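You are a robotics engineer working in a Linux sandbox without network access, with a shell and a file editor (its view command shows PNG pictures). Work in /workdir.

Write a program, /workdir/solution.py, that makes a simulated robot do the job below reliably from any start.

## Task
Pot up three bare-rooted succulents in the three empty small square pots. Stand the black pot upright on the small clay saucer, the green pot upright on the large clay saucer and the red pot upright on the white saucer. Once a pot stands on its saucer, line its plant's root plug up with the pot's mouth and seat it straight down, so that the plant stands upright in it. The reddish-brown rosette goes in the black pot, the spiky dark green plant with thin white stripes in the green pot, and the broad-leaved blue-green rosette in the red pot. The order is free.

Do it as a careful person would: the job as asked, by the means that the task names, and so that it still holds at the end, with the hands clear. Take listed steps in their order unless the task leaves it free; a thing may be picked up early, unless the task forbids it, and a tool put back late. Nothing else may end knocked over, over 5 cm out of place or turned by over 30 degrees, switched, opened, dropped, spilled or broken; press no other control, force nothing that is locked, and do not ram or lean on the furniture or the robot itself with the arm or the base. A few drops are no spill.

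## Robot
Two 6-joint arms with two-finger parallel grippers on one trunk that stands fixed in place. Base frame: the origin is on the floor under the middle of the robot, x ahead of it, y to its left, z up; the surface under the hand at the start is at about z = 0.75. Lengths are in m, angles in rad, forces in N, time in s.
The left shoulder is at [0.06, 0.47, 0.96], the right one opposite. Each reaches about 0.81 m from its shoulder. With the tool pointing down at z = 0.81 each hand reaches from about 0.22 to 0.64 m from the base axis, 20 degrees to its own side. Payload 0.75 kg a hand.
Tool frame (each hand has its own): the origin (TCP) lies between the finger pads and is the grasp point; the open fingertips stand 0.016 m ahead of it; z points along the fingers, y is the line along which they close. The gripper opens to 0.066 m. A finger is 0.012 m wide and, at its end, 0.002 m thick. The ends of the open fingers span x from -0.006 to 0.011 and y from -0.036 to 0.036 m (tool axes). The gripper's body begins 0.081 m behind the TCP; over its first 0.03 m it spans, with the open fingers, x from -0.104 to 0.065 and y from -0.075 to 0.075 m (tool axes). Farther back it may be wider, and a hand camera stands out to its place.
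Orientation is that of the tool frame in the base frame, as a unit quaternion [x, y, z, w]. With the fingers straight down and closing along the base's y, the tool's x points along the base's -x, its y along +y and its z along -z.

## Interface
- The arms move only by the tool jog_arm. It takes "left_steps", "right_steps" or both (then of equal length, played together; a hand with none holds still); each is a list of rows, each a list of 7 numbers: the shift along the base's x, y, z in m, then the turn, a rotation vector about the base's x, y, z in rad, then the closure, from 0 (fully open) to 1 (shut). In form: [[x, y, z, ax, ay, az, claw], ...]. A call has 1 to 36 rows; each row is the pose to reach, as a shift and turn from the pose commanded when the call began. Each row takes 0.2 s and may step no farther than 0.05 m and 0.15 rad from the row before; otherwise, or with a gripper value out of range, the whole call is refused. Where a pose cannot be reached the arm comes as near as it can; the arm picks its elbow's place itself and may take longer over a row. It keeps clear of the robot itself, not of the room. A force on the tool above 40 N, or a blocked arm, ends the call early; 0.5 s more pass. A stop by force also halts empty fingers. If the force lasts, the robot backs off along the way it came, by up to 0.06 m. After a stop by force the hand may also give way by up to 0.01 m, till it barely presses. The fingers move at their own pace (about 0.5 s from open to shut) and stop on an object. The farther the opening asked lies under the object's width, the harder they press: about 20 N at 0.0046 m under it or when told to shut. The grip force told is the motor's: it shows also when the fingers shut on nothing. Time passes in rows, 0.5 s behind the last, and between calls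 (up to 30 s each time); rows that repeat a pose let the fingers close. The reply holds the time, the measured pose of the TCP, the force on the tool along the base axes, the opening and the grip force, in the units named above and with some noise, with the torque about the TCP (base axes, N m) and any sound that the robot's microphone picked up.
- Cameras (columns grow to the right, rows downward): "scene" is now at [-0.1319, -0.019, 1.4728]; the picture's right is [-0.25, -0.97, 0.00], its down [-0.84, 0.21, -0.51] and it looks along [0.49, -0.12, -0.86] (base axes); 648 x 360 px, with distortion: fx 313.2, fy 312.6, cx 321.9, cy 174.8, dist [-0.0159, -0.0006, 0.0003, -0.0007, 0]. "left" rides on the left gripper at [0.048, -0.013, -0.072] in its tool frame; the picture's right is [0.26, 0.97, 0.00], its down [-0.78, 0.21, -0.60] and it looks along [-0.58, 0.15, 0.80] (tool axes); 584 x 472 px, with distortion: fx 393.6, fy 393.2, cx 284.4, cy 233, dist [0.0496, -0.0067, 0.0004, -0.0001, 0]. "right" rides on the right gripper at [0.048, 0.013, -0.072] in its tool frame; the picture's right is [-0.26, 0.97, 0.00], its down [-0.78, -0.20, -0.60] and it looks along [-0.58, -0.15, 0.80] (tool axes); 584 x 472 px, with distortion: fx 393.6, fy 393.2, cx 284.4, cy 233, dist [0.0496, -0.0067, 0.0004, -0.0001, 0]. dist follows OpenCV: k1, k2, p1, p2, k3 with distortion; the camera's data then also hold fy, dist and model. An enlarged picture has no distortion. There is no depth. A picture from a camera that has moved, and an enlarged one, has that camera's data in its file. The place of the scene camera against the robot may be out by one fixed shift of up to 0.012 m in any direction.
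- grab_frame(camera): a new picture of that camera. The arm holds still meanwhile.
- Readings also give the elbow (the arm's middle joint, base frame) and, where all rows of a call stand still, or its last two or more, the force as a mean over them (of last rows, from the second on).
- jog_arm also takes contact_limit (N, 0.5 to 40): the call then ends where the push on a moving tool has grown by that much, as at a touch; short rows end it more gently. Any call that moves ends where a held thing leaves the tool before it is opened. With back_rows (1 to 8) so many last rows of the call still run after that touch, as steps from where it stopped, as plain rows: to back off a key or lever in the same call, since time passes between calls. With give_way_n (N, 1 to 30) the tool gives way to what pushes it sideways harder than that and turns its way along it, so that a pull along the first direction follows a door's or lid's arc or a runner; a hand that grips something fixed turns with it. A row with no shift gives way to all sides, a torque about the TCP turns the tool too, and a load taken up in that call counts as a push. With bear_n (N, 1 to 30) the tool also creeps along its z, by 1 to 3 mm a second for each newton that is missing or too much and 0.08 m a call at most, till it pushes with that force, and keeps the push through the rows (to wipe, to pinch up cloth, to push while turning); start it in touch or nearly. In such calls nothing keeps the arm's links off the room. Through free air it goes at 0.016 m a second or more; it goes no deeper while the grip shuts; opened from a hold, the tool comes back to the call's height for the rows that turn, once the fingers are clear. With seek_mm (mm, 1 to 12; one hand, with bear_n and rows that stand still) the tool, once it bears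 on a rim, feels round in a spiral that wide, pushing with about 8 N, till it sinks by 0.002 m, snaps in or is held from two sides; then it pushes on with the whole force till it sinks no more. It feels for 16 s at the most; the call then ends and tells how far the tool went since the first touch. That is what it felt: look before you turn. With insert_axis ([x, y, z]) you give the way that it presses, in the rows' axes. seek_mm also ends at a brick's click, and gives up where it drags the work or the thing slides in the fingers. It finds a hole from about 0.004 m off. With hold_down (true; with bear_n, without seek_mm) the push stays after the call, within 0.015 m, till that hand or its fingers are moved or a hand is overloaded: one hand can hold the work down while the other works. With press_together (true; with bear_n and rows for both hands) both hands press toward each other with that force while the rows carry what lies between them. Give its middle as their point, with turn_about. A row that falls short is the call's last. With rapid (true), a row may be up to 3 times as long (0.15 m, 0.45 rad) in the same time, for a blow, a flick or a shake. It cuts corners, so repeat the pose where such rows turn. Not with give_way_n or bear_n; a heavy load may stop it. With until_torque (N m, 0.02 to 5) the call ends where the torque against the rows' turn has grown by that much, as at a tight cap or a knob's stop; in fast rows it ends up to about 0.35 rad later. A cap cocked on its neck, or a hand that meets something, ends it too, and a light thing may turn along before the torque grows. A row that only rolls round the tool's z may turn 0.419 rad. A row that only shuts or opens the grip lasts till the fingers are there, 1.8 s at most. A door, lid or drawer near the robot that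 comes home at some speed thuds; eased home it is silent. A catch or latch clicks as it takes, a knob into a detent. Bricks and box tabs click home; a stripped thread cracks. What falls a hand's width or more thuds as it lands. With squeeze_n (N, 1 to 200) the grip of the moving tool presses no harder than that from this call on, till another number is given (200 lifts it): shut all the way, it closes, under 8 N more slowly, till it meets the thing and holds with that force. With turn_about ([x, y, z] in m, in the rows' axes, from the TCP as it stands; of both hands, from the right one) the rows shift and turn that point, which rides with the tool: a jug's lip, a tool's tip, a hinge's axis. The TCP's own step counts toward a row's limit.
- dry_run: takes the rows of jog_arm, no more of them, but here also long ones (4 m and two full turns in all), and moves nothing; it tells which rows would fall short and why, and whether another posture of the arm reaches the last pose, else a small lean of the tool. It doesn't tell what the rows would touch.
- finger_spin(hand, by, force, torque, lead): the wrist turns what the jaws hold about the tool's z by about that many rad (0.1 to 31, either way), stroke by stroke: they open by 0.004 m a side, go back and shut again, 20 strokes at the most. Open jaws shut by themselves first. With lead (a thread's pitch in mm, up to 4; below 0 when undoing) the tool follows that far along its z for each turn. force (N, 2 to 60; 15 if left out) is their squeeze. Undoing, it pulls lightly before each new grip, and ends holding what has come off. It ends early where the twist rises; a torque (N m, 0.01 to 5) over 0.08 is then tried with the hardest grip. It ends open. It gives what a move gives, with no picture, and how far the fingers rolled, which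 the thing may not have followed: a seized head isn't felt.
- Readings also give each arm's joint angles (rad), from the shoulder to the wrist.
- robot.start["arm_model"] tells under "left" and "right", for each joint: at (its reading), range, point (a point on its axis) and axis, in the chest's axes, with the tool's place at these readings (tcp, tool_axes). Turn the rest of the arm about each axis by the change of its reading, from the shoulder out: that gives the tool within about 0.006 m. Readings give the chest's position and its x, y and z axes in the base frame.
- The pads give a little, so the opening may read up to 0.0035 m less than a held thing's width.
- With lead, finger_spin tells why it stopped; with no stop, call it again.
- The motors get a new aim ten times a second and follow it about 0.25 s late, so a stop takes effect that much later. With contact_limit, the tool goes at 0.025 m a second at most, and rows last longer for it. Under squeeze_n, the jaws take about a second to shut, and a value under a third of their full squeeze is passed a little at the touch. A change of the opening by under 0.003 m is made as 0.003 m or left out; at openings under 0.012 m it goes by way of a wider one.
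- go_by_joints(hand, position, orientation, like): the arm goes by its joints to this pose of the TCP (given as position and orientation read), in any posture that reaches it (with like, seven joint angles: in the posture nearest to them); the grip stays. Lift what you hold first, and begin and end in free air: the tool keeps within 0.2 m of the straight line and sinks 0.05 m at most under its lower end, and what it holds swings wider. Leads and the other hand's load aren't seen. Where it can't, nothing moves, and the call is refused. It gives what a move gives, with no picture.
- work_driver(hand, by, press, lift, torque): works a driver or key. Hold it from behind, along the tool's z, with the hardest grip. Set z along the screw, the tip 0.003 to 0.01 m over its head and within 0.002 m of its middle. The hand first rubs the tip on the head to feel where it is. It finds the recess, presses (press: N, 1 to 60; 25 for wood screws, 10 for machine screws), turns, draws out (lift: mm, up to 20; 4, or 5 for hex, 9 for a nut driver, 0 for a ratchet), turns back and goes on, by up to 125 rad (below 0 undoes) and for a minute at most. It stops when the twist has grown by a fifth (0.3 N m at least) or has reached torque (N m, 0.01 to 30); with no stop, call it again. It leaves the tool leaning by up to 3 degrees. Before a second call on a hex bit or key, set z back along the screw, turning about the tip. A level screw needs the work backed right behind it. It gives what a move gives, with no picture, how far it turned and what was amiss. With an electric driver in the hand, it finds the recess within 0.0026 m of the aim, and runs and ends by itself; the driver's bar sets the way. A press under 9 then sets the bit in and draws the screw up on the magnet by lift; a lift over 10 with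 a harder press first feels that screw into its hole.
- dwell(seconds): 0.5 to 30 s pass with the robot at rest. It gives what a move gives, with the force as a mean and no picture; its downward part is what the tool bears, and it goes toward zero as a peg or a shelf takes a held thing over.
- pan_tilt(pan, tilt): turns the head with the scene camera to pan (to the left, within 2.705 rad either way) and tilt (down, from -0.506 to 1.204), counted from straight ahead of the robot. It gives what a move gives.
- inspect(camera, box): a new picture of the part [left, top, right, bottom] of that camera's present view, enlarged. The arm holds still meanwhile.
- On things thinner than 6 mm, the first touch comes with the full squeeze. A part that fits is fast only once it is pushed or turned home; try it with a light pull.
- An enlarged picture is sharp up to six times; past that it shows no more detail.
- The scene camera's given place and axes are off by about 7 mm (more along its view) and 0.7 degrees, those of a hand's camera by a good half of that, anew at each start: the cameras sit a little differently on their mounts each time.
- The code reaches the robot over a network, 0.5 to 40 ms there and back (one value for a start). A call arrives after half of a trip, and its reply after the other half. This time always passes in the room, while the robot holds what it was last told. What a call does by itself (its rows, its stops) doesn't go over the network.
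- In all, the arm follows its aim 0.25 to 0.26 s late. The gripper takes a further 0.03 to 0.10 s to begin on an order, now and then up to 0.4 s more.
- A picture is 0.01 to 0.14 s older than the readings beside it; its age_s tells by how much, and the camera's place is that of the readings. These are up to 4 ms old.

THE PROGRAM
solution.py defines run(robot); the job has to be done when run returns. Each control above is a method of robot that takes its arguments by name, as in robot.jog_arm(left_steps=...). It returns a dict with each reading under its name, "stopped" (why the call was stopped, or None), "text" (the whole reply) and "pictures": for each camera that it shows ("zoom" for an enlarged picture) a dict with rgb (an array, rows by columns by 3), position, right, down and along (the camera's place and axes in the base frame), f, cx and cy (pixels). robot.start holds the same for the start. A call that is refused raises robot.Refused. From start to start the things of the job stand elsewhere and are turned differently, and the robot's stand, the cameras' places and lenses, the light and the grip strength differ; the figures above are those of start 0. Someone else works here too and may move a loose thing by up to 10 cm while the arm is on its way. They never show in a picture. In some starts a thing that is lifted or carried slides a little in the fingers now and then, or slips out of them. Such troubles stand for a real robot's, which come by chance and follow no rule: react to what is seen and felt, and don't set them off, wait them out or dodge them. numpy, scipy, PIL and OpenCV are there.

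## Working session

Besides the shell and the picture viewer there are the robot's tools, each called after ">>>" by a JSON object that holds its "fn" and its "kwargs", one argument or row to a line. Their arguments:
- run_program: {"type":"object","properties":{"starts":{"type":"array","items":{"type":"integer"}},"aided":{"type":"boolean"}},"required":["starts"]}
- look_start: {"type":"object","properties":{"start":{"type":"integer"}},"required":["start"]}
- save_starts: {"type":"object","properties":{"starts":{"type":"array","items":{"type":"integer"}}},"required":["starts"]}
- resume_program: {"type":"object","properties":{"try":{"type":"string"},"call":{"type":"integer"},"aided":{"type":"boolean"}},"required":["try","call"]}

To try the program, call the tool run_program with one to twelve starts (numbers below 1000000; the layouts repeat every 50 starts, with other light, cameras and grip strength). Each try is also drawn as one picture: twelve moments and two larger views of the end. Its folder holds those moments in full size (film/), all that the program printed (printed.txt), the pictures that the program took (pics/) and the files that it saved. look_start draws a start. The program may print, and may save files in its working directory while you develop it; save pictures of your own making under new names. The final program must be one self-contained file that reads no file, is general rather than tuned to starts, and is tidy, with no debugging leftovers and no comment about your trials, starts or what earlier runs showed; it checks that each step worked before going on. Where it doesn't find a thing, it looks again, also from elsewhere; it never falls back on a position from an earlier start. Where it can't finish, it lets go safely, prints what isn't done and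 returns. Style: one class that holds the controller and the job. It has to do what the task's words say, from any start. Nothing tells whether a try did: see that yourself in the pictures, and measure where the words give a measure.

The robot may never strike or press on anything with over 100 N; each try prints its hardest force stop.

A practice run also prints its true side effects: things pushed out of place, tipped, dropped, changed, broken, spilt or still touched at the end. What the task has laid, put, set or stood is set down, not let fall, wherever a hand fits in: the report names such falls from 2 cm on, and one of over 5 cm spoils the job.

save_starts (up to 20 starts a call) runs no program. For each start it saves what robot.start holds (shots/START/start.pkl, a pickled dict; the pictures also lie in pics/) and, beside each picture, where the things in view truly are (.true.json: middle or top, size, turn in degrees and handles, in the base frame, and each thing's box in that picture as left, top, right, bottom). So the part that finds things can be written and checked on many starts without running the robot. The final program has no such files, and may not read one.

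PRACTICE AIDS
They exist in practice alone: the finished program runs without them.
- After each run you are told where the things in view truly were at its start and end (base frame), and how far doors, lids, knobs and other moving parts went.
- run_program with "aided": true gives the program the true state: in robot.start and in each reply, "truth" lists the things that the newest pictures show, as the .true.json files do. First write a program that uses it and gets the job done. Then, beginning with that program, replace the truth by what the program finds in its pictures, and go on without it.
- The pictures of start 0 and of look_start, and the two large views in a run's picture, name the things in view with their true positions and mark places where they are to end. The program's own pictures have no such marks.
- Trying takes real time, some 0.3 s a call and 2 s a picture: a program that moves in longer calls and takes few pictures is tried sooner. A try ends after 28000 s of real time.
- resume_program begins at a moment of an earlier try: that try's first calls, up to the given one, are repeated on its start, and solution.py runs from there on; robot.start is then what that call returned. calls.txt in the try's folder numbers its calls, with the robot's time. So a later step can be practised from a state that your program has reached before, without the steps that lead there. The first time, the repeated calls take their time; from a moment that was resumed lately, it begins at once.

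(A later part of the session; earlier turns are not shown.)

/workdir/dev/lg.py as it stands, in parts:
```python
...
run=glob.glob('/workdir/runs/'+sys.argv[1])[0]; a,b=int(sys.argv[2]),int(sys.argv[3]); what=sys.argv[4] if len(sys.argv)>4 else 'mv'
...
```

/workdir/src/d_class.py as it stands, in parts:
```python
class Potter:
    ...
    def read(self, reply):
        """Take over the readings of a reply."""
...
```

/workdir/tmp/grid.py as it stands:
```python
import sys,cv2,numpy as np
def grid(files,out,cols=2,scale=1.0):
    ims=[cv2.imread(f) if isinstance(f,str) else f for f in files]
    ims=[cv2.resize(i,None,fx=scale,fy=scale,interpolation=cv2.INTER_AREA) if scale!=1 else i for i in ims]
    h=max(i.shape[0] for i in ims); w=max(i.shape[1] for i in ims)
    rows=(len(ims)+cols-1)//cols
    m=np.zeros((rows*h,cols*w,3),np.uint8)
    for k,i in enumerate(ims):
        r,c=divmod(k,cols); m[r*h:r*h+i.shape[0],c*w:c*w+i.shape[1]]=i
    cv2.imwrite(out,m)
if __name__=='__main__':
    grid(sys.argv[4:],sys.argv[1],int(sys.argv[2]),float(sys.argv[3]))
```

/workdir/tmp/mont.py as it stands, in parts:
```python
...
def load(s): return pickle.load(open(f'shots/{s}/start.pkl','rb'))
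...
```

```bash
cd /workdir; python3 dev/lg.py 046_start220 0 62 vm | cut -c1-250; python3 tmp/t20.py '046*' | cut -c1-130
```

```text
1 l: F 64 0.97 
2 r: F 65 0.94 
3 SURVEY
4 L [57.7 338.2 -44.4] err [-0.3 -2.1 -1.6 0.1 0.3 0.2] w 66.1
5 R [69.8 -312.3 -50.9] err [-0.4 0.9 -2.3 -0.1 0.5 -0.1] w 66.1
7 s: wS 226 0.93 [3.0 0.2 0|0]; wS 226 0.93 [3.0 0.2 0|0]
8 s: lS 204 0.94 [6.5 0.1 -0.1|0]; lS 204 0.94 [6.5 0.1 -0.1|0]
9 s: sS 137 1.00 [9.8 0.4 0|0]; sS 137 1.00 [9.8 0.4 0|0]
10 s: rP 192 0.78 [7.0 0.1 0|0]; rP 192 0.78 [7.3 0.2 0|1]; rP 192 0.78 [7.3 0.2 0|1]
11 s: gP 188 0.91 [11.3 -0.1 0.0|0]; gP 188 0.91 [11.3 0 0.0|0]; gP 188 0.91 [11.3 0 0.0|0]
12 s: bP 188 0.75 [14.9 0.3 0.0|-0]; bP 188 0.76 [15.1 0.2 0|-1]; bP 188 0.76 [15.1 0.2 0|-1]
13 s: ECH 240 0.35 [18.0 280.6 0|-69]; ECH 252 0.31 [22.3 277.1 0|-42]; ECH 243 0.34 [20.7 279.9 0|-134]; ECH 175 0.35 [21.7 279.3 0.0|118]; ECH 234 0.36 [21.8 280.1 0|14]
14 s: ECH 228 0.75 [12.3 -1.1 0|1]; ECH 230 0.76 [12.9 -1.2 0|1]; ECH 230 0.76 [11.7 -0.8 0|1]; ECH 183 0.28 [39.4 -6.9 0.0|110]; ECH 224 0.52 [13.9 -2.7 0|7]; ECH 230 0.76 [11.7 -0.8 0|1]
15 s: HAW 286 0.89 [15.4 -0.4 0|0]; HAW 283 0.48 [10.1 -3.5 0.0|-90]; HAW 287 0.89 [15.3 -0.2 0|0]; HAW 288 0.89 [15.5 -0.6 0|0]; HAW 264 0.39 [11.2 -1.1 0|-139]; HAW 288 0.89 [15.5 -0.6 0|0]
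16 s: HOU 179 0.82 [18.8 -0.2 0|-0]; HOU 176 0.59 [19.1 -0.4 0|-92]; HOU 179 0.50 [18.3 -0.8 0|174]; HOU 185 0.55 [18.3 0.1 0|88]; HOU 171 0.47 [17.4 -3.8 0.0|-143]; HOU 179 0.82 [18.8 -0.2 0|-0]
16 FOUND wS[13.0 -1.0 0.0|0] lS[14.6 -0.4 0|0] sS[16.7 -0.7 0|0] rP[11.0 0.6 0|0] gP[14.1 1.0 0.0|0] bP[16.8 1.0 0.0|-1] ECH[13.2 0.4 0|1] HAW[15.9 0.5 0|0] HOU[18.8 -0.2 0|-0]
16 PICK bP left cost 0.26 side 180 pitch 0.25 rel yaw -47 [0.357, 0.165, 0.779] yaw -90 tilt 0 foot 0.75
18 L [45. -221.9 -161.4] err [-0.2 2.7 -1.6 0.1 0.5 -0.2] w 66.1
19 s: bP 188 0.03 [-48.2 -13.0 0.0|1]
20 l: F 64 0.80 ; HAW 207 0.61 [9.1 -0.1 0.0|0]; sS 43 1.00 [9.2 -0.2 -0.1|0]; bP 156 0.85 [8.2 -0.1 -0.2|1]
20 BACKOUT bP left cost 0.26 side 180 pitch 0.25 rel yaw -53 [0.422, 0.179, 0.779] yaw -92.0 tilt 0 foot 0.75
21 GRIP 0 66.1
22 L [1.1 17. 67.9] err [-1.1 -1.7 -0.7 0. -0.2 -0.3] w 66.1
22 SURVEY
24 L [-51.1 201.8 98.3] err [0.9 0.3 2.1 0.3 -0.2 0.1] w 66.1
25 s: wS 226 0.68 [7.2 0.8 0.1|0]; lS 204 0.95 [7.8 1.2 0.0|0]
26 s: sS 120 1.00 [9.0 0.9 0.3|0|t1/0]; sS 120 1.00 [9.0 0.9 0.3|0|t1/0]
26 s25: rP 192 0.74 [6.5 1.8 0|1]; gP 188 0.82 [8.2 1.8 0.0|0]
27 s: bP 188 0.69 [9.2 1.2 -0.4|0]; bP 188 0.69 [9.2 1.2 -0.4|0]
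27 s25: ECH 213 0.84 [7.3 0.5 0|2]; HAW 274 0.75 [8.2 0.5 0.3|1]; HOU 184 0.91 [9.8 1.0 0|0]
27 FOUND wS[7.3 0.3 0.0|0] lS[7.7 0.6 0|0] sS[8.6 0.2 0.2|0|t1/0] rP[6.3 0.8 0|1] gP[7.7 0.9 0.0|1] bP[9.2 1.2 -0.4|0] ECH[7.3 0.4 0|1] HAW[8.2 0.5 0.3|1] HOU[9.8 0.9 0|0]
27 PICK bP left cost 0.28 side 180 pitch 0.05 rel yaw -54 [0.422, 0.179, 0.779] yaw -92.0 tilt 0 foot 0.75
28 L [100.9 -226.2 -158.4] err [0.4 0.7 -0.9 -0.2 0.2 0.4] w 66.1
29 s: bP 188 0.69 [9.2 1.3 -0.6|0]
30 l: F 65 0.89 ; sS 58 1.00 [8.4 0.1 0.4|0|t1/0]; HAW 151 0.55 [8.3 0.4 0.2|1]; bP 192 0.77 [8.5 0.1 -0.1|0]
31 L [-3.1 -32.4 -37. ] err [-0.4 0.4 -0.6 0.2 0.3 -0.2] w 66.1
32 l: F 65 0.95 ; HAW 126 0.69 [7.9 0.7 0.2|1]; sS 38 1.00 [8.7 0.5 -0.1|0|t1/0]; lS 124 0.85 [8.0 1.1 -0.2|0]; bP 192 0.75 [8.3 1.0 0.3|0]
33 L [-0.8 -1.5 -7.5] err [1.3 -0.5 0.8 -0.1 -0.2 -0.1] w 66.1
34 L [-1.3 0.5 -0.8] err [-1. 1. -2.2 0.2 0.1 -0.1] w 66.1
35 L [1. -1. 2.2] err [-0.7 -0.6 0.1 -0.1 0.2 0.4] w 66.1
36 l: F 65 0.98 ; HAW 102 0.73 [7.4 1.0 0.2|0]; sS 35 1.00 [8.6 0.6 0.1|0|t1/0]; lS 125 0.82 [8.1 1.0 -0.2|0]; bP 192 0.80 [8.6 1.8 0.5|0|t1/0]
37 L [1. -0.2 -20.9] err [0.9 -0.7 2.1 -0.2 -0.2 0.1] w 66.1
38 L [-0.9 0.7 -2.1] err [-0.7 0.7 -1.4 -0.2 -0.2 0.1] w 66.1
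39 L [0.7 -0.7 1.4] err [-0.9 1.4 -0.9 0.4 0.2 -0.3] w 66.1
40 L [0.9 -1.4 0.9] err [-0.4 -1. 0.6 0.1 0.3 -0.1] w 66.1
41 l: F 65 0.79 ; HAW 60 0.66 [7.3 1.0 0.2|0]; sS 30 1.00 [8.6 0.7 0.0|0|t1/0]; lS 68 0.89 [8.0 1.1 -0.1|0]; bP 178 0.80 [9.0 2.3 0.8|1|t1/0]
42 GRIP 1.0 46.9
43 L [0. 0. 15.] err [0.8 0.7 -1. -0.1 -0.4 -0.1] w 46.9
44 l: F 30 0.93 ; HAW 25 0.95 [7.2 1.1 0.1|0]; sS 34 1.00 [8.6 0.7 0|0|t1/0]; lS 96 0.87 [8.0 1.1 -0.1|0]; bP 142 0.77 [7.8 0 0.0|-2|t1/1]
44 PLACE bP left cost 0.28 side 180 pitch 0.05 rel yaw -55 [0.425, 0.178, 0.794] yaw -92.0 tilt 1 foot 0.764
45 L [0. 0. 30.] err [0.8 -1.1 -0. 0. -0. -0. ] w 46.9
46 L [61.9 -0.5 0.2] err [-1.1 -0.7 0.5 0.4 -0.1 0.2] w 46.9
47 l: F 29 0.93 ; sS 32 1.00 [9.0 1.1 -0.1|0|t1/0]; lS 20 1.00 [8.3 1.1 -0.1|0]; bP 141 0.78 [8.1 2.3 1.1|-2|t1/2]
48 L [30.4 57. -1.2] err [0.3 0.5 2.4 -0.1 -0. 0. ] w 46.9
49 L [-0.3 -0.5 -12.4] err [0.8 1.3 0.8 -0. -0.1 -0.1] w 46.9
50 l: F 31 0.89 ; sS 29 1.00 [8.5 2.3 -0.1|0|t1/0]; bP 140 0.89 [8.9 2.6 0.2|-1|t0/2]
51 s: sS 107 1.00 [8.1 1.2 -0.1|0|t1/0]; bP 93 0.66 [9.2 1.4 0.6|-1|t1/2]
52 L [-1.3 0.5 -9.8] err [-0.4 -2. -1.3 0.2 0.1 -0.1] w 46.9
53 L [0.4 2. 1.3] err [-0.2 -0.8 -1.1 -0. 0.2 -0.1] w 46.9
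54 l: F 31 0.90 ; sS 30 1.00 [8.1 1.2 -0.2|0|t1/0]; bP 140 0.89 [7.5 1.5 0.5|-0|t0/1]
55 L [0.2 0.8 -11.8] err [-0.7 0.8 -0. -0.1 0.3 -0. ] w 46.9
56 L [0.7 -0.8 -6. ] err [0.1 0.9 0.9 0.1 -0.3 -0. ] w 47.3
56 RELEASE [0.514, 0.232, 0.787] yaw -28.0 tilt 1 foot 0.758
57 GRIP 0 66.1
58 L [-1.2 0.7 37.5] err [-0.4 0.4 -3.6 0. 0.1 0.2] w 66.1
58 PLACED bP left cost 0.28 side 180 pitch 0.05 rel yaw -1 [0.514, 0.232, 0.787] yaw -28.0 tilt 0 foot 0.758
58 SURVEY
59 L [0. 0. 10.] err [-0.7 -0. -0.3 -0. 0. -0. ] w 66.1
60 L [-187.8 206.1 169.7] err [1.3 -0. 1.7 -0.1 -0. 0. ] w 66.1
61 s: wS 226 0.68 [8.6 0.9 0.2|0]; lS 204 0.96 [8.4 1.4 -0.1|0]
62 s: sS 105 1.00 [8.0 1.1 0.2|0|t1/0]; sS 105 1.00 [8.0 1.1 0.2|0|t1/0]
62 s61: rP 192 0.74 [8.4 0.8 0|1]; gP 188 0.81 [8.3 1.0 0.0|1]
06 bP s270 p0.05 w47 drop  0 tilt  1 | insert - |   0   1   0 |   0   0   0 end tilt 0  estdrop -0.3 tips -15.4
07 bP s0 p0.25 w47 drop  2 tilt  1 | insert - |   1   1   0 |   0   0   0 end tilt 0  estdrop -0.5 tips -14.6
08 bP s270 p0.05 w47 drop  0 tilt  0 | insert - |   0   0   0 |   0   0   0 end tilt 0  estdrop 0.8 tips -13.3
09 bP s270 p0.05 w47 drop  0 tilt  1 | insert - |   0   1  -1 |   0   0   0 end tilt 0  estdrop -0.2 tips -13.4
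10 bP s270 p0.05 w45 drop  0 tilt  1 | insert - |  -1   0   0 |   0   0   0 end tilt 0  estdrop -0.3 tips -22.1
11 bP s270 p0.05 w47 drop  0 tilt  2 | insert - |   0   0   0 |   0   0   0 end tilt 0  estdrop -1.7 tips -15.5
12 bP s270 p0.05 w46 drop  0 tilt  2 | insert - |   0   0   0 |   0   0   0 end tilt 0  estdrop 0.5 tips -17.3
13 bP s270 p0.05 w46 drop  0 tilt  2 | insert - |   0   0   0 |   0   0   0 end tilt 0  estdrop 0.8 tips -15.3
18 bP s270 p0.05 w46 drop  1 tilt  1 | insert - |  -1   1   0 |   0   0   0 end tilt 0  estdrop -1.4 tips -16.1
19 bP s270 p0.25 w47 drop  0 tilt  1 | insert - |   0   1   0 |   0   0   0 end tilt 0  estdrop -2.6 tips -16.8
20 bP s180 p0.05 w47 drop  0 tilt  1 | insert - |   0   0   0 |   0   0   0 end tilt 0  estdrop -0.1 tips -11.3
52 bP s180 p0.25 w47 drop  0 tilt  1 | insert - |   0   0   0 |   0   0   0 end tilt 0  estdrop -1.6 tips -16.0
06 gP s0 p0.25 w47 drop  0 tilt  1 | insert - |   0   0   0 |   0   0   0 end tilt 0  estdrop 0.8 tips -13.5
07 gP s90 p0.45 w47 drop  0 tilt  1 | insert - |   0  -1   0 |   0   0   0 end tilt 0  estdrop -0.6 tips -15.7
08 gP s90 p0.60 w46 drop  0 tilt  1 | insert - |   0   0   0 |   0   0   0 end tilt 0  estdrop -0.7 tips -20.0
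09 gP s90 p0.45 w47 drop  0 tilt  1 | insert - |   0  -1   0 |   0   0   0 end tilt 0  estdrop 0.2 tips -14.9
10 gP s90 p0.25 w46 drop  0 tilt  1 | insert - |   0   0   0 |   0   0   0 end tilt 0  estdrop 0.6 tips -18.4
11 gP s90 p0.25 w47 drop  0 tilt  1 | insert - |   0   0   0 |   0   0   0 end tilt 0  estdrop -0.5 tips -16.3
12 gP s0 p0.60 w47 drop  0 tilt  0 | insert - |   0   0   0 |   0   0   0 end tilt 0  estdrop -0.1 tips -15.6
13 gP s0 p0.45 w47 drop  0 tilt  1 | insert - |   0   0   0 |   0   0   0 end tilt 0  estdrop -0.3 tips -14.9
18 gP s0 p0.25 w46 drop  0 tilt  0 | insert - |   1   1   0 |   0   0   0 end tilt 0  estdrop -0.4 tips -22.1
19 gP s90 p0.60 w47 drop  0 tilt  1 | insert - |   0   0   0 |   0   0   0 end tilt 0  estdrop 0.5 tips -16.2
20 gP s270 p0.45 w46 drop  0 tilt  1 | insert - |  -1   0   0 |   0   0   0 end tilt 0  estdrop -0.8 tips -16.2
52 gP s0 p0.25 w47 drop  0 tilt  1 | insert - |   0  -1   0 |   0   0   0 end tilt 0  estdrop -0.2 tips -14.0
06 rP s90 p0.05 w46 drop  0 tilt  1 | insert - |   0   0   0 |   0   0   0 end tilt 0  estdrop -0.2 tips -21.0
07 rP s0 p0.05 w47 drop  0 tilt  1 | insert - |   0   0   0 |   0   0   0 end tilt 0  estdrop -0.5 tips -15.0
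08 rP s270 p0.25 w46 drop  0 tilt  2 | insert - |   1   0   1 |   0   0   0 end tilt 0  estdrop -0.9 tips -17.3
09 rP s270 p0.05 w47 drop  0 tilt  1 | insert - |   0   0   0 |   0   0   0 end tilt 0  estdrop -0.1 tips -14.3
10 rP s0 p0.05 w47 drop  0 tilt  1 | insert - |   0   0   0 |   0   0   0 end tilt 0  estdrop -0.3 tips -15.1
11 rP s90 p0.05 w47 drop  0 tilt  2 | insert - |   0  -1   0 |   0   0   0 end tilt 0  estdrop 0.4 tips -14.7
12 rP s90 p0.25 w47 drop  0 tilt  2 | insert - |   0   0   1 |   0   0   0 end tilt 0  estdrop -0.5 tips -14.8
13 rP s270 p0.05 w47 drop  0 tilt  1 | insert - |   1   0   0 |   0   0   0 end tilt 0  estdrop 0.0 tips -11.6
18 rP s90 p0.05 w47 drop  0 tilt  1 | insert - |   0   0   1 |   0   0   0 end tilt 0  estdrop -0.2 tips -15.1
19 rP s90 p0.25 w47 drop  0 tilt  1 | insert - |   0   0   0 |   0   0   0 end tilt 0  estdrop -0.2 tips -16.0
20 rP s270 p0.25 w46 drop  0 tilt  1 | insert - |   0   0   0 |   0   0   0 end tilt 0  estdrop -1.3 tips -24.9
52 rP s90 p0.05 w47 drop  0 tilt  1 | insert - |   0   0   1 |   0   0   0 end tilt 0  estdrop -1.0 tips -14.0
06 HOU s90 p0.25 w50 drop  2 tilt  0 | insert   0   0   0 |   0   0   0 |   0   0   0 end tilt 0  estdrop 1.9 tips 2.3
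07 HOU s90 p0.25 w49 drop  2 tilt  1 | insert  -1   0  -1 |   0   0   0 |   0   0   0 end tilt 0  estdrop 0.5 tips 0.3
08 HOU s180 p0.05 w51 drop  3 tilt  1 | insert   0   0   0 |   0   1   0 |   0   0   0 end tilt 0  estdrop 1.4 tips 2.2
09 HOU s0 p0.05 w50 drop  2 tilt  1 | insert   0   0   0 |   0   0   0 |   0   0   0 end tilt 0  estdrop -0.5 tips 1.7
10 HOU s180 p0.05 w50 drop  2 tilt  0 | insert   0   1   0 |   0   0   0 |   0   0   0 end tilt 0  estdrop 1.3 tips 0.9
11 HOU s0 p0.05 w50 drop  8 tilt  0 | insert   4  -3   0 |   0   0   1 |   0   0   0 end tilt 0  estdrop 4.6 tips 3.6
12 HOU s180 p0.05 w51 drop  0 tilt  0 | insert   1   0  -1 |   0   0   0 |   0   0   0 end tilt 0  estdrop 0.5 tips 2.7
13 HOU s180 p0.05 w50 drop  1 tilt  1 | insert   1   0   0 |  -1  -2   1 |   0   0   0 end tilt 0  estdrop 2.2 tips 1.2
18 HOU s180 p0.05 w51 drop  2 tilt  1 | insert   0   0   0 |   0   0   0 |   0   0   0 end tilt 0  estdrop 0.3 tips 1.7
19 HOU s90 p0.25 w50 drop  1 tilt  1 | insert   0   1   2 |   0   0   0 |   0   0   0 end tilt 0  estdrop 0.8 tips 0.9
20 HOU s180 p0.05 w50 drop -2 tilt  5 | insert -15   6   3 |   1   0  -1 |   0   0   0 end tilt 0  estdrop 5.7 tips 4.9
52 HOU s177 p0.25 w41 drop -1 tilt  2 | insert   1  -1   0 |   0   0   0 |   0   0   0 end tilt 0  estdrop 1.8 tips 12.0
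06 HAW s230 p0.45 w38 drop  0 tilt  1 | insert   0   0   0 |  -1   0   0 |   0   0   0 end tilt 0  estdrop 0.5 tips 12.7
07 HAW s176 p0.45 w32 drop -1 tilt  2 | insert   0  -1   0 |   0   0   0 |   0   0   0 end tilt 0  estdrop -1.1 tips 11.0
08 HAW s90 p0.60 w35 drop  0 tilt  1 | insert  -1  -2   1 |   0   0   0 |   0   0   0 end tilt 0  estdrop -1.0 tips 3.0
09 HAW s230 p0.45 w37 drop  1 tilt  1 | insert  -1   1   0 |   0   0   0 |   0   0   0 end tilt 0  estdrop -0.3 tips 4.9
10 HAW s176 p0.45 w30 drop -1 tilt  2 | insert  -1  -2   0 |   0   1   0 |   0   0   0 end tilt 0  estdrop -0.9 tips 8.5
11 HAW s38 p0.45 w25 drop  1 tilt  1 | insert   0  -3   3 |   0   0   1 |   0   0   0 end tilt 0  estdrop -0.6 tips 7.7
12 HAW s230 p0.75 w38 drop  0 tilt  1 | insert   0   0   1 |   0   0   0 |   0   0   0 end tilt 0  estdrop 1.0 tips 6.9
13 HAW s230 p0.60 w38 drop  0 tilt  0 | insert   1   0   0 |   0   0   0 |   0   0   0 end tilt 0  estdrop -0.6 tips 8.3
18 HAW s230 p0.45 w37 drop  1 tilt  2 | insert  -1   0  -1 |   0   0   0 |   0   0   0 end tilt 0  estdrop 0.5 tips 7.8
19 HAW s176 p0.45 w31 drop  3 tilt  1 | insert  -1   0   1 |  -1   0   1 |   0   0   0 end tilt 0  estdrop 1.9 tips 12.0
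20 HAW s90 p0.60 w38 drop -1 tilt  1 | insert  -2   2  -1 |   0   0   1 |   0   0   0 end tilt 0  estdrop 0.6 tips 13.0
52 HAW s176 p0.45 w29 drop  1 tilt  2 | insert   0   0   0 |   0   0   0 |   0   0   0 end tilt 0  estdrop 0.4 tips 7.0
06 ECH s310 p0.05 w49 drop  3 tilt  1 | insert   1   0  -1 |  -1   0   0 |   0   0   0 end tilt 0  estdrop 1.7 tips 2.2
07 ECH s135 p0.05 w48 drop  2 tilt  1 | insert  -1   0   1 |   1   0   0 |   0   0   0 end tilt 0  estdrop 1.0 tips 2.5
08 ECH s310 p0.05 w48 drop  3 tilt  2 | insert   1  -2  -2 |  -3   1  -1 |   1  -1   0 end tilt 0  estdrop 2.7 tips 1.2
09 ECH s310 p0.05 w49 drop  0 tilt  0 | insert   0  -1  -2 |   1  -6  -3 |   0   0   0 end tilt 0  estdrop -0.9 tips 0.7
10 ECH s310 p0.05 w49 drop  3 tilt  1 | insert   1  -1  -1 |  -1   1   0 |   0   0   0 end tilt 0  estdrop 1.6 tips 2.4
11 ECH s310 p0.05 w49 drop  3 tilt  0 | insert   0  -1  -1 |   0  -1   0 |   0   0   0 end tilt 0  estdrop 0.9 tips 1.2
12 ECH s310 p0.25 w49 drop  5 tilt  1 | insert  -1  -1   1 |   1   2  -1 |   0   0   0 end tilt 0  estdrop 3.2 tips 3.1
13 ECH s310 p0.05 w50 drop  1 tilt  0 | insert   0   0   0 |   0   0   0 |   0   0   0 end tilt 0  estdrop -1.7 tips 1.1
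18 ECH s310 p0.05 w49 drop  1 tilt  1 | insert   0  -1  -1 |   0   0   0 |   0   0   0 end tilt 0  estdrop 0.8 tips 2.1
19 ECH s310 p0.05 w48 drop  3 tilt  1 | insert   0   0   0 |  -1  -1   0 |   0   0   0 end tilt 0  estdrop 1.4 tips 1.4
20 ECH s310 p0.25 w46 drop -3 tilt 11 | insert  -9   2   3 |   1  -1  -1 |   0   0   0 end tilt 0  estdrop -0.2 tips 13.5
52 ECH s135 p0.05 w48 drop  3 tilt  1 | insert   0   0   1 |   0   0   0 |   0   0   0 end tilt 0  estdrop 1.7 tips 2.4
```

```bash
cd /workdir; grep -n "PLACE\|PICK" runs/046_start220/log.txt | cut -c1-60 | tr '\n' ';'; python3 - <<'E'
import re,subprocess
L=open('/workdir/runs/046_start220/log.txt').read().split('\n')
for name in ('reddish rosette','blue-green rosette'):
    a=[int(l.split()[0]) for l in L if ' PLACE '+name in l][0]; b=[int(l.split()[0]) for l in L if ' PLACED '+name in l][0]
    print(subprocess.run(['python3','dev/lg.py','046_start220',str(a-4),str(b),'vm'],capture_output=True,text=True).stdout)
E
```

```text
45:16 PICK black pot left cost 0.26 side 180 pitch 0.25 rel ;69:27 PICK black pot left cost 0.28 side 180 pitch 0.05 rel ;106:44 PLACE black pot left cost 0.28 side 180 pitch 0.05 re;130:58 PLACED black pot left cost 0.28 side 180 pitch 0.05 r;146:63 PICK reddish rosette left cost 0.22 side 180 pitch 0.;164:76 PLACE reddish rosette left cost 0.22 side 180 pitch 0;193:93 PLACED reddish rosette left cost 0.22 side 180 pitch ;210:97 PICK red pot right cost 0.55 side 270 pitch 0.25 rel ;228:109 PLACE red pot right cost 0.55 side 270 pitch 0.25 re;256:127 PLACED red pot right cost 0.55 side 270 pitch 0.25 r;272:132 PICK blue-green rosette right cost 0.68 side 310 pit;302:147 PLACE blue-green rosette right cost 0.68 side 310 pi;328:163 PLACED blue-green rosette right cost 0.68 side 310 p;343:167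 PICK green pot left cost 1.25 side 270 pitch 0.45 re;369:184 PLACE green pot left cost 1.25 side 270 pitch 0.45 r;395:199 PLACED green pot left cost 1.25 side 270 pitch 0.45 ;411:205 PICK spiky plant left cost 1.10 side 90 pitch 0.60 r;440:220 PLACE spiky plant left cost 1.10 side 90 pitch 0.60 ;467:235 PLACED spiky plant left cost 1.10 side 90 pitch 0.60;
72 L [-0.3 1.3 -34.9] err [-0.1 0.1 0.8 -0.1 0. -0. ] w 66.1
73 l: F 65 1.00 ; HOU 158 0.80 [6.7 2.8 0.0|0|t1/0]
74 GRIP 1.0 50.8
75 L [0. 0. 15.] err [-1.6 0.3 -2.2 0. 0.2 0.1] w 50.8
76 l: F 39 0.90 
76 PLACE HOU left cost 0.22 side 180 pitch 0.05 rel yaw 75 [0.487, 0.398, 0.806] yaw -113.0 tilt 0 foot 0.762
77 L [0. 0. 10.] err [0.1 0.5 -0.1 0.1 0.1 -0.2] w 50.8
79 L [58.6 -112.8 67.5] err [0.8 0.5 -0.7 -0.4 0.7 -0.1] w 50.4
80 l: F 38 0.85 ; bP 86 0.48 [8.6 2.0 -0.3|-1|t1/0]; sS 6 0.00 [7.7 0.9 0.2|0|t1/0]
81 L [-35.8 -55.1 -3.1] err [2.6 0.6 1.6 -0.1 -0. 0.3] w 50.4
82 L [-2.6 -0.6 -11.6] err [-2.3 0.1 -1.6 0.2 0. -0.2] w 50.4
83 l: F 38 0.83 ; bP 25 0.50 [7.4 2.4 -0.2|-1|t1/0]; sS 31 0.23 [7.5 0.9 0.4|0|t1/0]
84 s: sS 105 1.00 [7.6 0.9 0.4|0|t1/0]; bP 135 0.75 [9.1 2.3 -0.2|-1|t1/0]
85 L [0. 1.2 -8.1] err [-0.6 -1.5 1. 0. -0.3 -0.2] w 50.4
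86 L [0.6 1.5 -1. ] err [-0.3 0.1 -1.5 0. 0.2 -0.1] w 50.4
87 l: F 38 0.83 ; bP 38 0.44 [9.1 2.3 -0.2|-1|t1/0]; sS 29 0.14 [7.3 0.8 0.6|0|t1/0]; lS 16 0.00 [7.8 1.3 -0.2|0]
88 L [0.3 -0.1 -12.6] err [1.2 0.4 -0.4 -0.1 0. 0.2] w 50.4
89 l: F 37 0.82 ; bP 52 0.60 [15.8 -1.8 1.1|-1|t2/15]; sS 32 0.00 [7.6 0.9 0.4|0|t1/0]; lS 13 0.00 [7.8 1.3 -0.2|0]
90 L [-6.2 0.7 -39.8] err [0.4 0.3 1.4 0. -0.6 -0. ] w 50.4
91 L [-0.4 -0.3 -7.4] err [0.9 -0.1 3. -0.1 0.1 0.2] w 50.4
91 RELEASE [0.501, 0.24, 0.806] yaw 154.0 tilt 5 foot 0.759
92 GRIP 0 66.1
93 L [0.2 1.1 67.2] err [-2.4 1.2 -4.8 0.2 0.5 -0.1] w 66.1
93 PLACED HOU left cost 0.22 side 180 pitch 0.05 rel yaw -2 [0.498, 0.239, 0.804] yaw 154.0 tilt 0 foot 0.761
93 SURVEY


143 R [8.6 8.5 -44.2] err [-1.3 -0.6 -0.2 -0.3 -0. 0.5] w 66.1
144 r: F 65 0.78 ; gP 49 0.88 [6.7 0.1 0.1|1]; rP 81 0.94 [8.8 -1.5 -1.1|-0|t1/0]; wS 77 0.44 [6.9 -0.6 0.3|0]; ECH 203 0.81 [7.7 -0.9 -1.0|0|t1/0]
145 GRIP 1.0 49.3
146 R [0. 0. 15.] err [1. -0.2 1.1 0. -0. -0.4] w 49.3
147 r: F 32 0.79 ; gP 39 0.97 [6.5 0 0.2|1]; wS 77 0.49 [7.1 -0.8 0.1|0]
147 PLACE ECH right cost 0.68 side 310 pitch 0.25 rel yaw -1 [0.37, -0.183, 0.813] yaw 91.0 tilt 0 foot 0.766
148 R [0. 0. 30.] err [0. 0.2 1. -0.1 -0.2 0.1] w 49.3
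149 R [139. 18.2 39.7] err [0.1 0.8 -4. -0. 0.8 0.2] w 49.7
150 r: F 39 0.97 ; rP 65 0.74 [7.6 -1.9 -0.6|1|t1/0]; wS 17 0.90 [6.8 -0.8 0.2|0]
151 R [0. 0. 20.] err [0.9 0.1 1. 0.2 -0.2 -0.1] w 49.7
152 R [48.6 -28.5 -1. ] err [-1. 0.7 -0.8 -0.1 0.3 0.2] w 49.7
153 R [1. -0.7 -10.6] err [0.8 -0.1 -1.5 0.2 -0.1 -0.1] w 49.7
154 r: F 39 0.92 ; wS 40 1.00 [6.8 -0.8 0.2|0]
155 s: wS 179 0.92 [6.9 -0.9 0.0|0]; rP 135 0.94 [8.5 -1.6 -0.6|-0|t1/0]
156 R [-0.2 0.4 -8. ] err [-0.8 0. 0.5 -0.2 0.1 -0.1] w 49.7
157 r: F 39 0.95 ; rP 2 0.00 [8.5 -1.6 -0.6|-0|t1/0]; wS 47 1.00 [6.9 -0.9 0.0|0]
158 R [0.9 0.2 -14.7] err [0.5 0.8 0.4 -0.2 -0.2 0.2] w 49.7
159 r: F 39 0.97 ; rP 5 0.00 [8.5 -1.6 -0.6|-0|t1/0]; wS 56 0.96 [6.9 -0.9 0.0|0]
160 R [-0.5 -0.7 -41. ] err [-0.5 -0.7 -0.3 0.1 0.2 0. ] w 49.7
161 R [0.5 0.7 -5.7] err [0.7 -0.7 -0.2 -0.1 -0.4 0.1] w 46.2
161 RELEASE [0.557, -0.183, 0.809] yaw 118.0 tilt 11 foot 0.754
162 GRIP 0 66.1
163 R [-17.9 -21.6 73. ] err [0.1 0.7 4.7 0.4 -0.3 -0.2] w 66.1
163 PLACED ECH right cost 0.68 side 310 pitch 0.25 rel yaw 37 [0.554, -0.183, 0.804] yaw 119.0 tilt 0 foot 0.757
163 SURVEY
```

```bash
cd /workdir; R=runs/046_start220; python3 tmp/grid.py tmp/g.png 3 1.05 $R/v076.jpg $R/v083.jpg $R/v084.jpg $R/v087.jpg $R/v089.jpg $R/v147.jpg $R/v154.jpg $R/v155.jpg $R/v159.jpg; cat > tmp/t55.py <<'E'
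import pickle,sys,numpy as np
st,calls=pickle.load(open(sys.argv[1]+'/tap.pkl','rb'))
for n in range(int(sys.argv[2]),int(sys.argv[3])+1):
    out=[]
    for t in calls[n-1][2].get('truth',[]):
        if t['name'] in sys.argv[4:] and 'centre' in t: out.append('%s %s y%.0f t%.0f foot %.3f'%(t['name'][-9:],t['centre'],t['yaw'],t['tilt'],t['foot_top_z'][0]))
    print(n,calls[n-1][0],*sorted(out),sep=' | ')
E
python3 tmp/t55.py $R 74 93 'red houseleek' 'red houseleek nursery pot'; python3 tmp/t55.py $R 145 163 'blue echeveria' 'blue echeveria nursery pot'
```

```text
74 | jog_arm | houseleek [0.489, 0.397, 0.793] y-113 t0 foot 0.750 | rsery pot [0.514, 0.232, 0.787] y-28 t0 foot 0.758
75 | jog_arm | houseleek [0.487, 0.398, 0.805] y-113 t0 foot 0.762 | rsery pot [0.514, 0.232, 0.787] y-28 t0 foot 0.758
76 | grab_frame | houseleek [0.487, 0.398, 0.806] y-113 t0 foot 0.762 | rsery pot [0.514, 0.232, 0.787] y-28 t0 foot 0.758
77 | jog_arm | houseleek [0.487, 0.398, 0.815] y-113 t0 foot 0.772 | rsery pot [0.514, 0.232, 0.787] y-28 t0 foot 0.758
78 | jog_arm | houseleek [0.545, 0.292, 0.883] y153 t2 foot 0.838 | rsery pot [0.514, 0.232, 0.787] y-28 t0 foot 0.758
79 | jog_arm | houseleek [0.545, 0.292, 0.883] y153 t2 foot 0.838 | rsery pot [0.514, 0.232, 0.787] y-28 t0 foot 0.758
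80 | grab_frame | houseleek [0.545, 0.292, 0.883] y153 t2 foot 0.838 | rsery pot [0.514, 0.232, 0.787] y-28 t0 foot 0.758
81 | jog_arm | houseleek [0.512, 0.24, 0.881] y152 t2 foot 0.837 | rsery pot [0.514, 0.232, 0.787] y-28 t0 foot 0.758
82 | jog_arm | houseleek [0.507, 0.24, 0.868] y151 t2 foot 0.824 | rsery pot [0.514, 0.232, 0.787] y-28 t0 foot 0.758
83 | grab_frame | houseleek [0.507, 0.24, 0.868] y151 t2 foot 0.824 | rsery pot [0.514, 0.232, 0.787] y-28 t0 foot 0.758
84 | inspect | houseleek [0.507, 0.24, 0.868] y151 t2 foot 0.824 | rsery pot [0.514, 0.232, 0.787] y-28 t0 foot 0.758
85 | jog_arm | houseleek [0.506, 0.239, 0.862] y153 t3 foot 0.817 | rsery pot [0.514, 0.232, 0.787] y-28 t0 foot 0.758
86 | jog_arm | houseleek [0.506, 0.241, 0.859] y153 t3 foot 0.815 | rsery pot [0.514, 0.232, 0.787] y-28 t0 foot 0.758
87 | grab_frame | houseleek [0.506, 0.241, 0.859] y153 t3 foot 0.815 | rsery pot [0.514, 0.232, 0.787] y-28 t0 foot 0.758
88 | jog_arm | houseleek [0.504, 0.243, 0.848] y153 t10 foot 0.801 | rsery pot [0.507, 0.236, 0.791] y-28 t15 foot 0.757
89 | grab_frame | houseleek [0.504, 0.243, 0.848] y153 t10 foot 0.801 | rsery pot [0.507, 0.236, 0.791] y-28 t15 foot 0.757
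90 | jog_arm | houseleek [0.501, 0.241, 0.81] y154 t5 foot 0.764 | rsery pot [0.499, 0.238, 0.787] y-25 t1 foot 0.758
91 | jog_arm | houseleek [0.501, 0.24, 0.806] y154 t5 foot 0.759 | rsery pot [0.499, 0.238, 0.787] y-25 t1 foot 0.758
92 | jog_arm | houseleek [0.498, 0.239, 0.804] y154 t0 foot 0.761 | rsery pot [0.5, 0.238, 0.787] y-26 t0 foot 0.758
93 | jog_arm | houseleek [0.498, 0.239, 0.804] y154 t0 foot 0.761 | rsery pot [0.5, 0.238, 0.787] y-26 t0 foot 0.758
145 | jog_arm | echeveria [0.369, -0.183, 0.797] y91 t0 foot 0.750 | rsery pot [0.559, -0.188, 0.783] y-154 t0 foot 0.754
146 | jog_arm | echeveria [0.37, -0.183, 0.813] y91 t0 foot 0.766 | rsery pot [0.559, -0.188, 0.783] y-154 t0 foot 0.754
147 | grab_frame | echeveria [0.37, -0.183, 0.813] y91 t0 foot 0.766 | rsery pot [0.559, -0.188, 0.783] y-154 t0 foot 0.754
148 | jog_arm | echeveria [0.37, -0.183, 0.844] y91 t0 foot 0.796 | rsery pot [0.559, -0.188, 0.783] y-154 t0 foot 0.754
149 | jog_arm | echeveria [0.507, -0.158, 0.866] y119 t10 foot 0.814 | rsery pot [0.559, -0.188, 0.783] y-154 t0 foot 0.754
150 | grab_frame | echeveria [0.507, -0.158, 0.866] y119 t10 foot 0.814 | rsery pot [0.559, -0.188, 0.783] y-154 t0 foot 0.754
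151 | jog_arm | echeveria [0.508, -0.158, 0.887] y119 t10 foot 0.835 | rsery pot [0.559, -0.188, 0.783] y-154 t0 foot 0.754
152 | jog_arm | echeveria [0.561, -0.183, 0.886] y117 t2 foot 0.837 | rsery pot [0.559, -0.188, 0.783] y-154 t0 foot 0.754
153 | jog_arm | echeveria [0.563, -0.184, 0.874] y117 t2 foot 0.826 | rsery pot [0.559, -0.188, 0.783] y-154 t0 foot 0.754
154 | grab_frame | echeveria [0.563, -0.184, 0.874] y117 t2 foot 0.826 | rsery pot [0.559, -0.188, 0.783] y-154 t0 foot 0.754
155 | inspect | echeveria [0.563, -0.184, 0.873] y117 t2 foot 0.825 | rsery pot [0.559, -0.188, 0.783] y-154 t0 foot 0.754
156 | jog_arm | echeveria [0.562, -0.184, 0.866] y116 t2 foot 0.818 | rsery pot [0.559, -0.188, 0.783] y-154 t0 foot 0.754
157 | grab_frame | echeveria [0.562, -0.184, 0.866] y116 t2 foot 0.818 | rsery pot [0.559, -0.188, 0.783] y-154 t0 foot 0.754
158 | jog_arm | echeveria [0.563, -0.183, 0.852] y116 t2 foot 0.804 | rsery pot [0.559, -0.188, 0.783] y-154 t0 foot 0.754
159 | grab_frame | echeveria [0.563, -0.183, 0.852] y116 t2 foot 0.804 | rsery pot [0.559, -0.188, 0.783] y-154 t0 foot 0.754
160 | jog_arm | echeveria [0.562, -0.184, 0.811] y116 t2 foot 0.763 | rsery pot [0.559, -0.188, 0.783] y-154 t0 foot 0.754
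161 | jog_arm | echeveria [0.557, -0.183, 0.809] y118 t11 foot 0.754 | rsery pot [0.55, -0.186, 0.786] y-151 t7 foot 0.753
162 | jog_arm | echeveria [0.555, -0.182, 0.804] y118 t1 foot 0.757 | rsery pot [0.551, -0.187, 0.783] y-152 t0 foot 0.754
163 | jog_arm | echeveria [0.554, -0.183, 0.804] y119 t0 foot 0.757 | rsery pot [0.551, -0.187, 0.783] y-152 t0 foot 0.754
```

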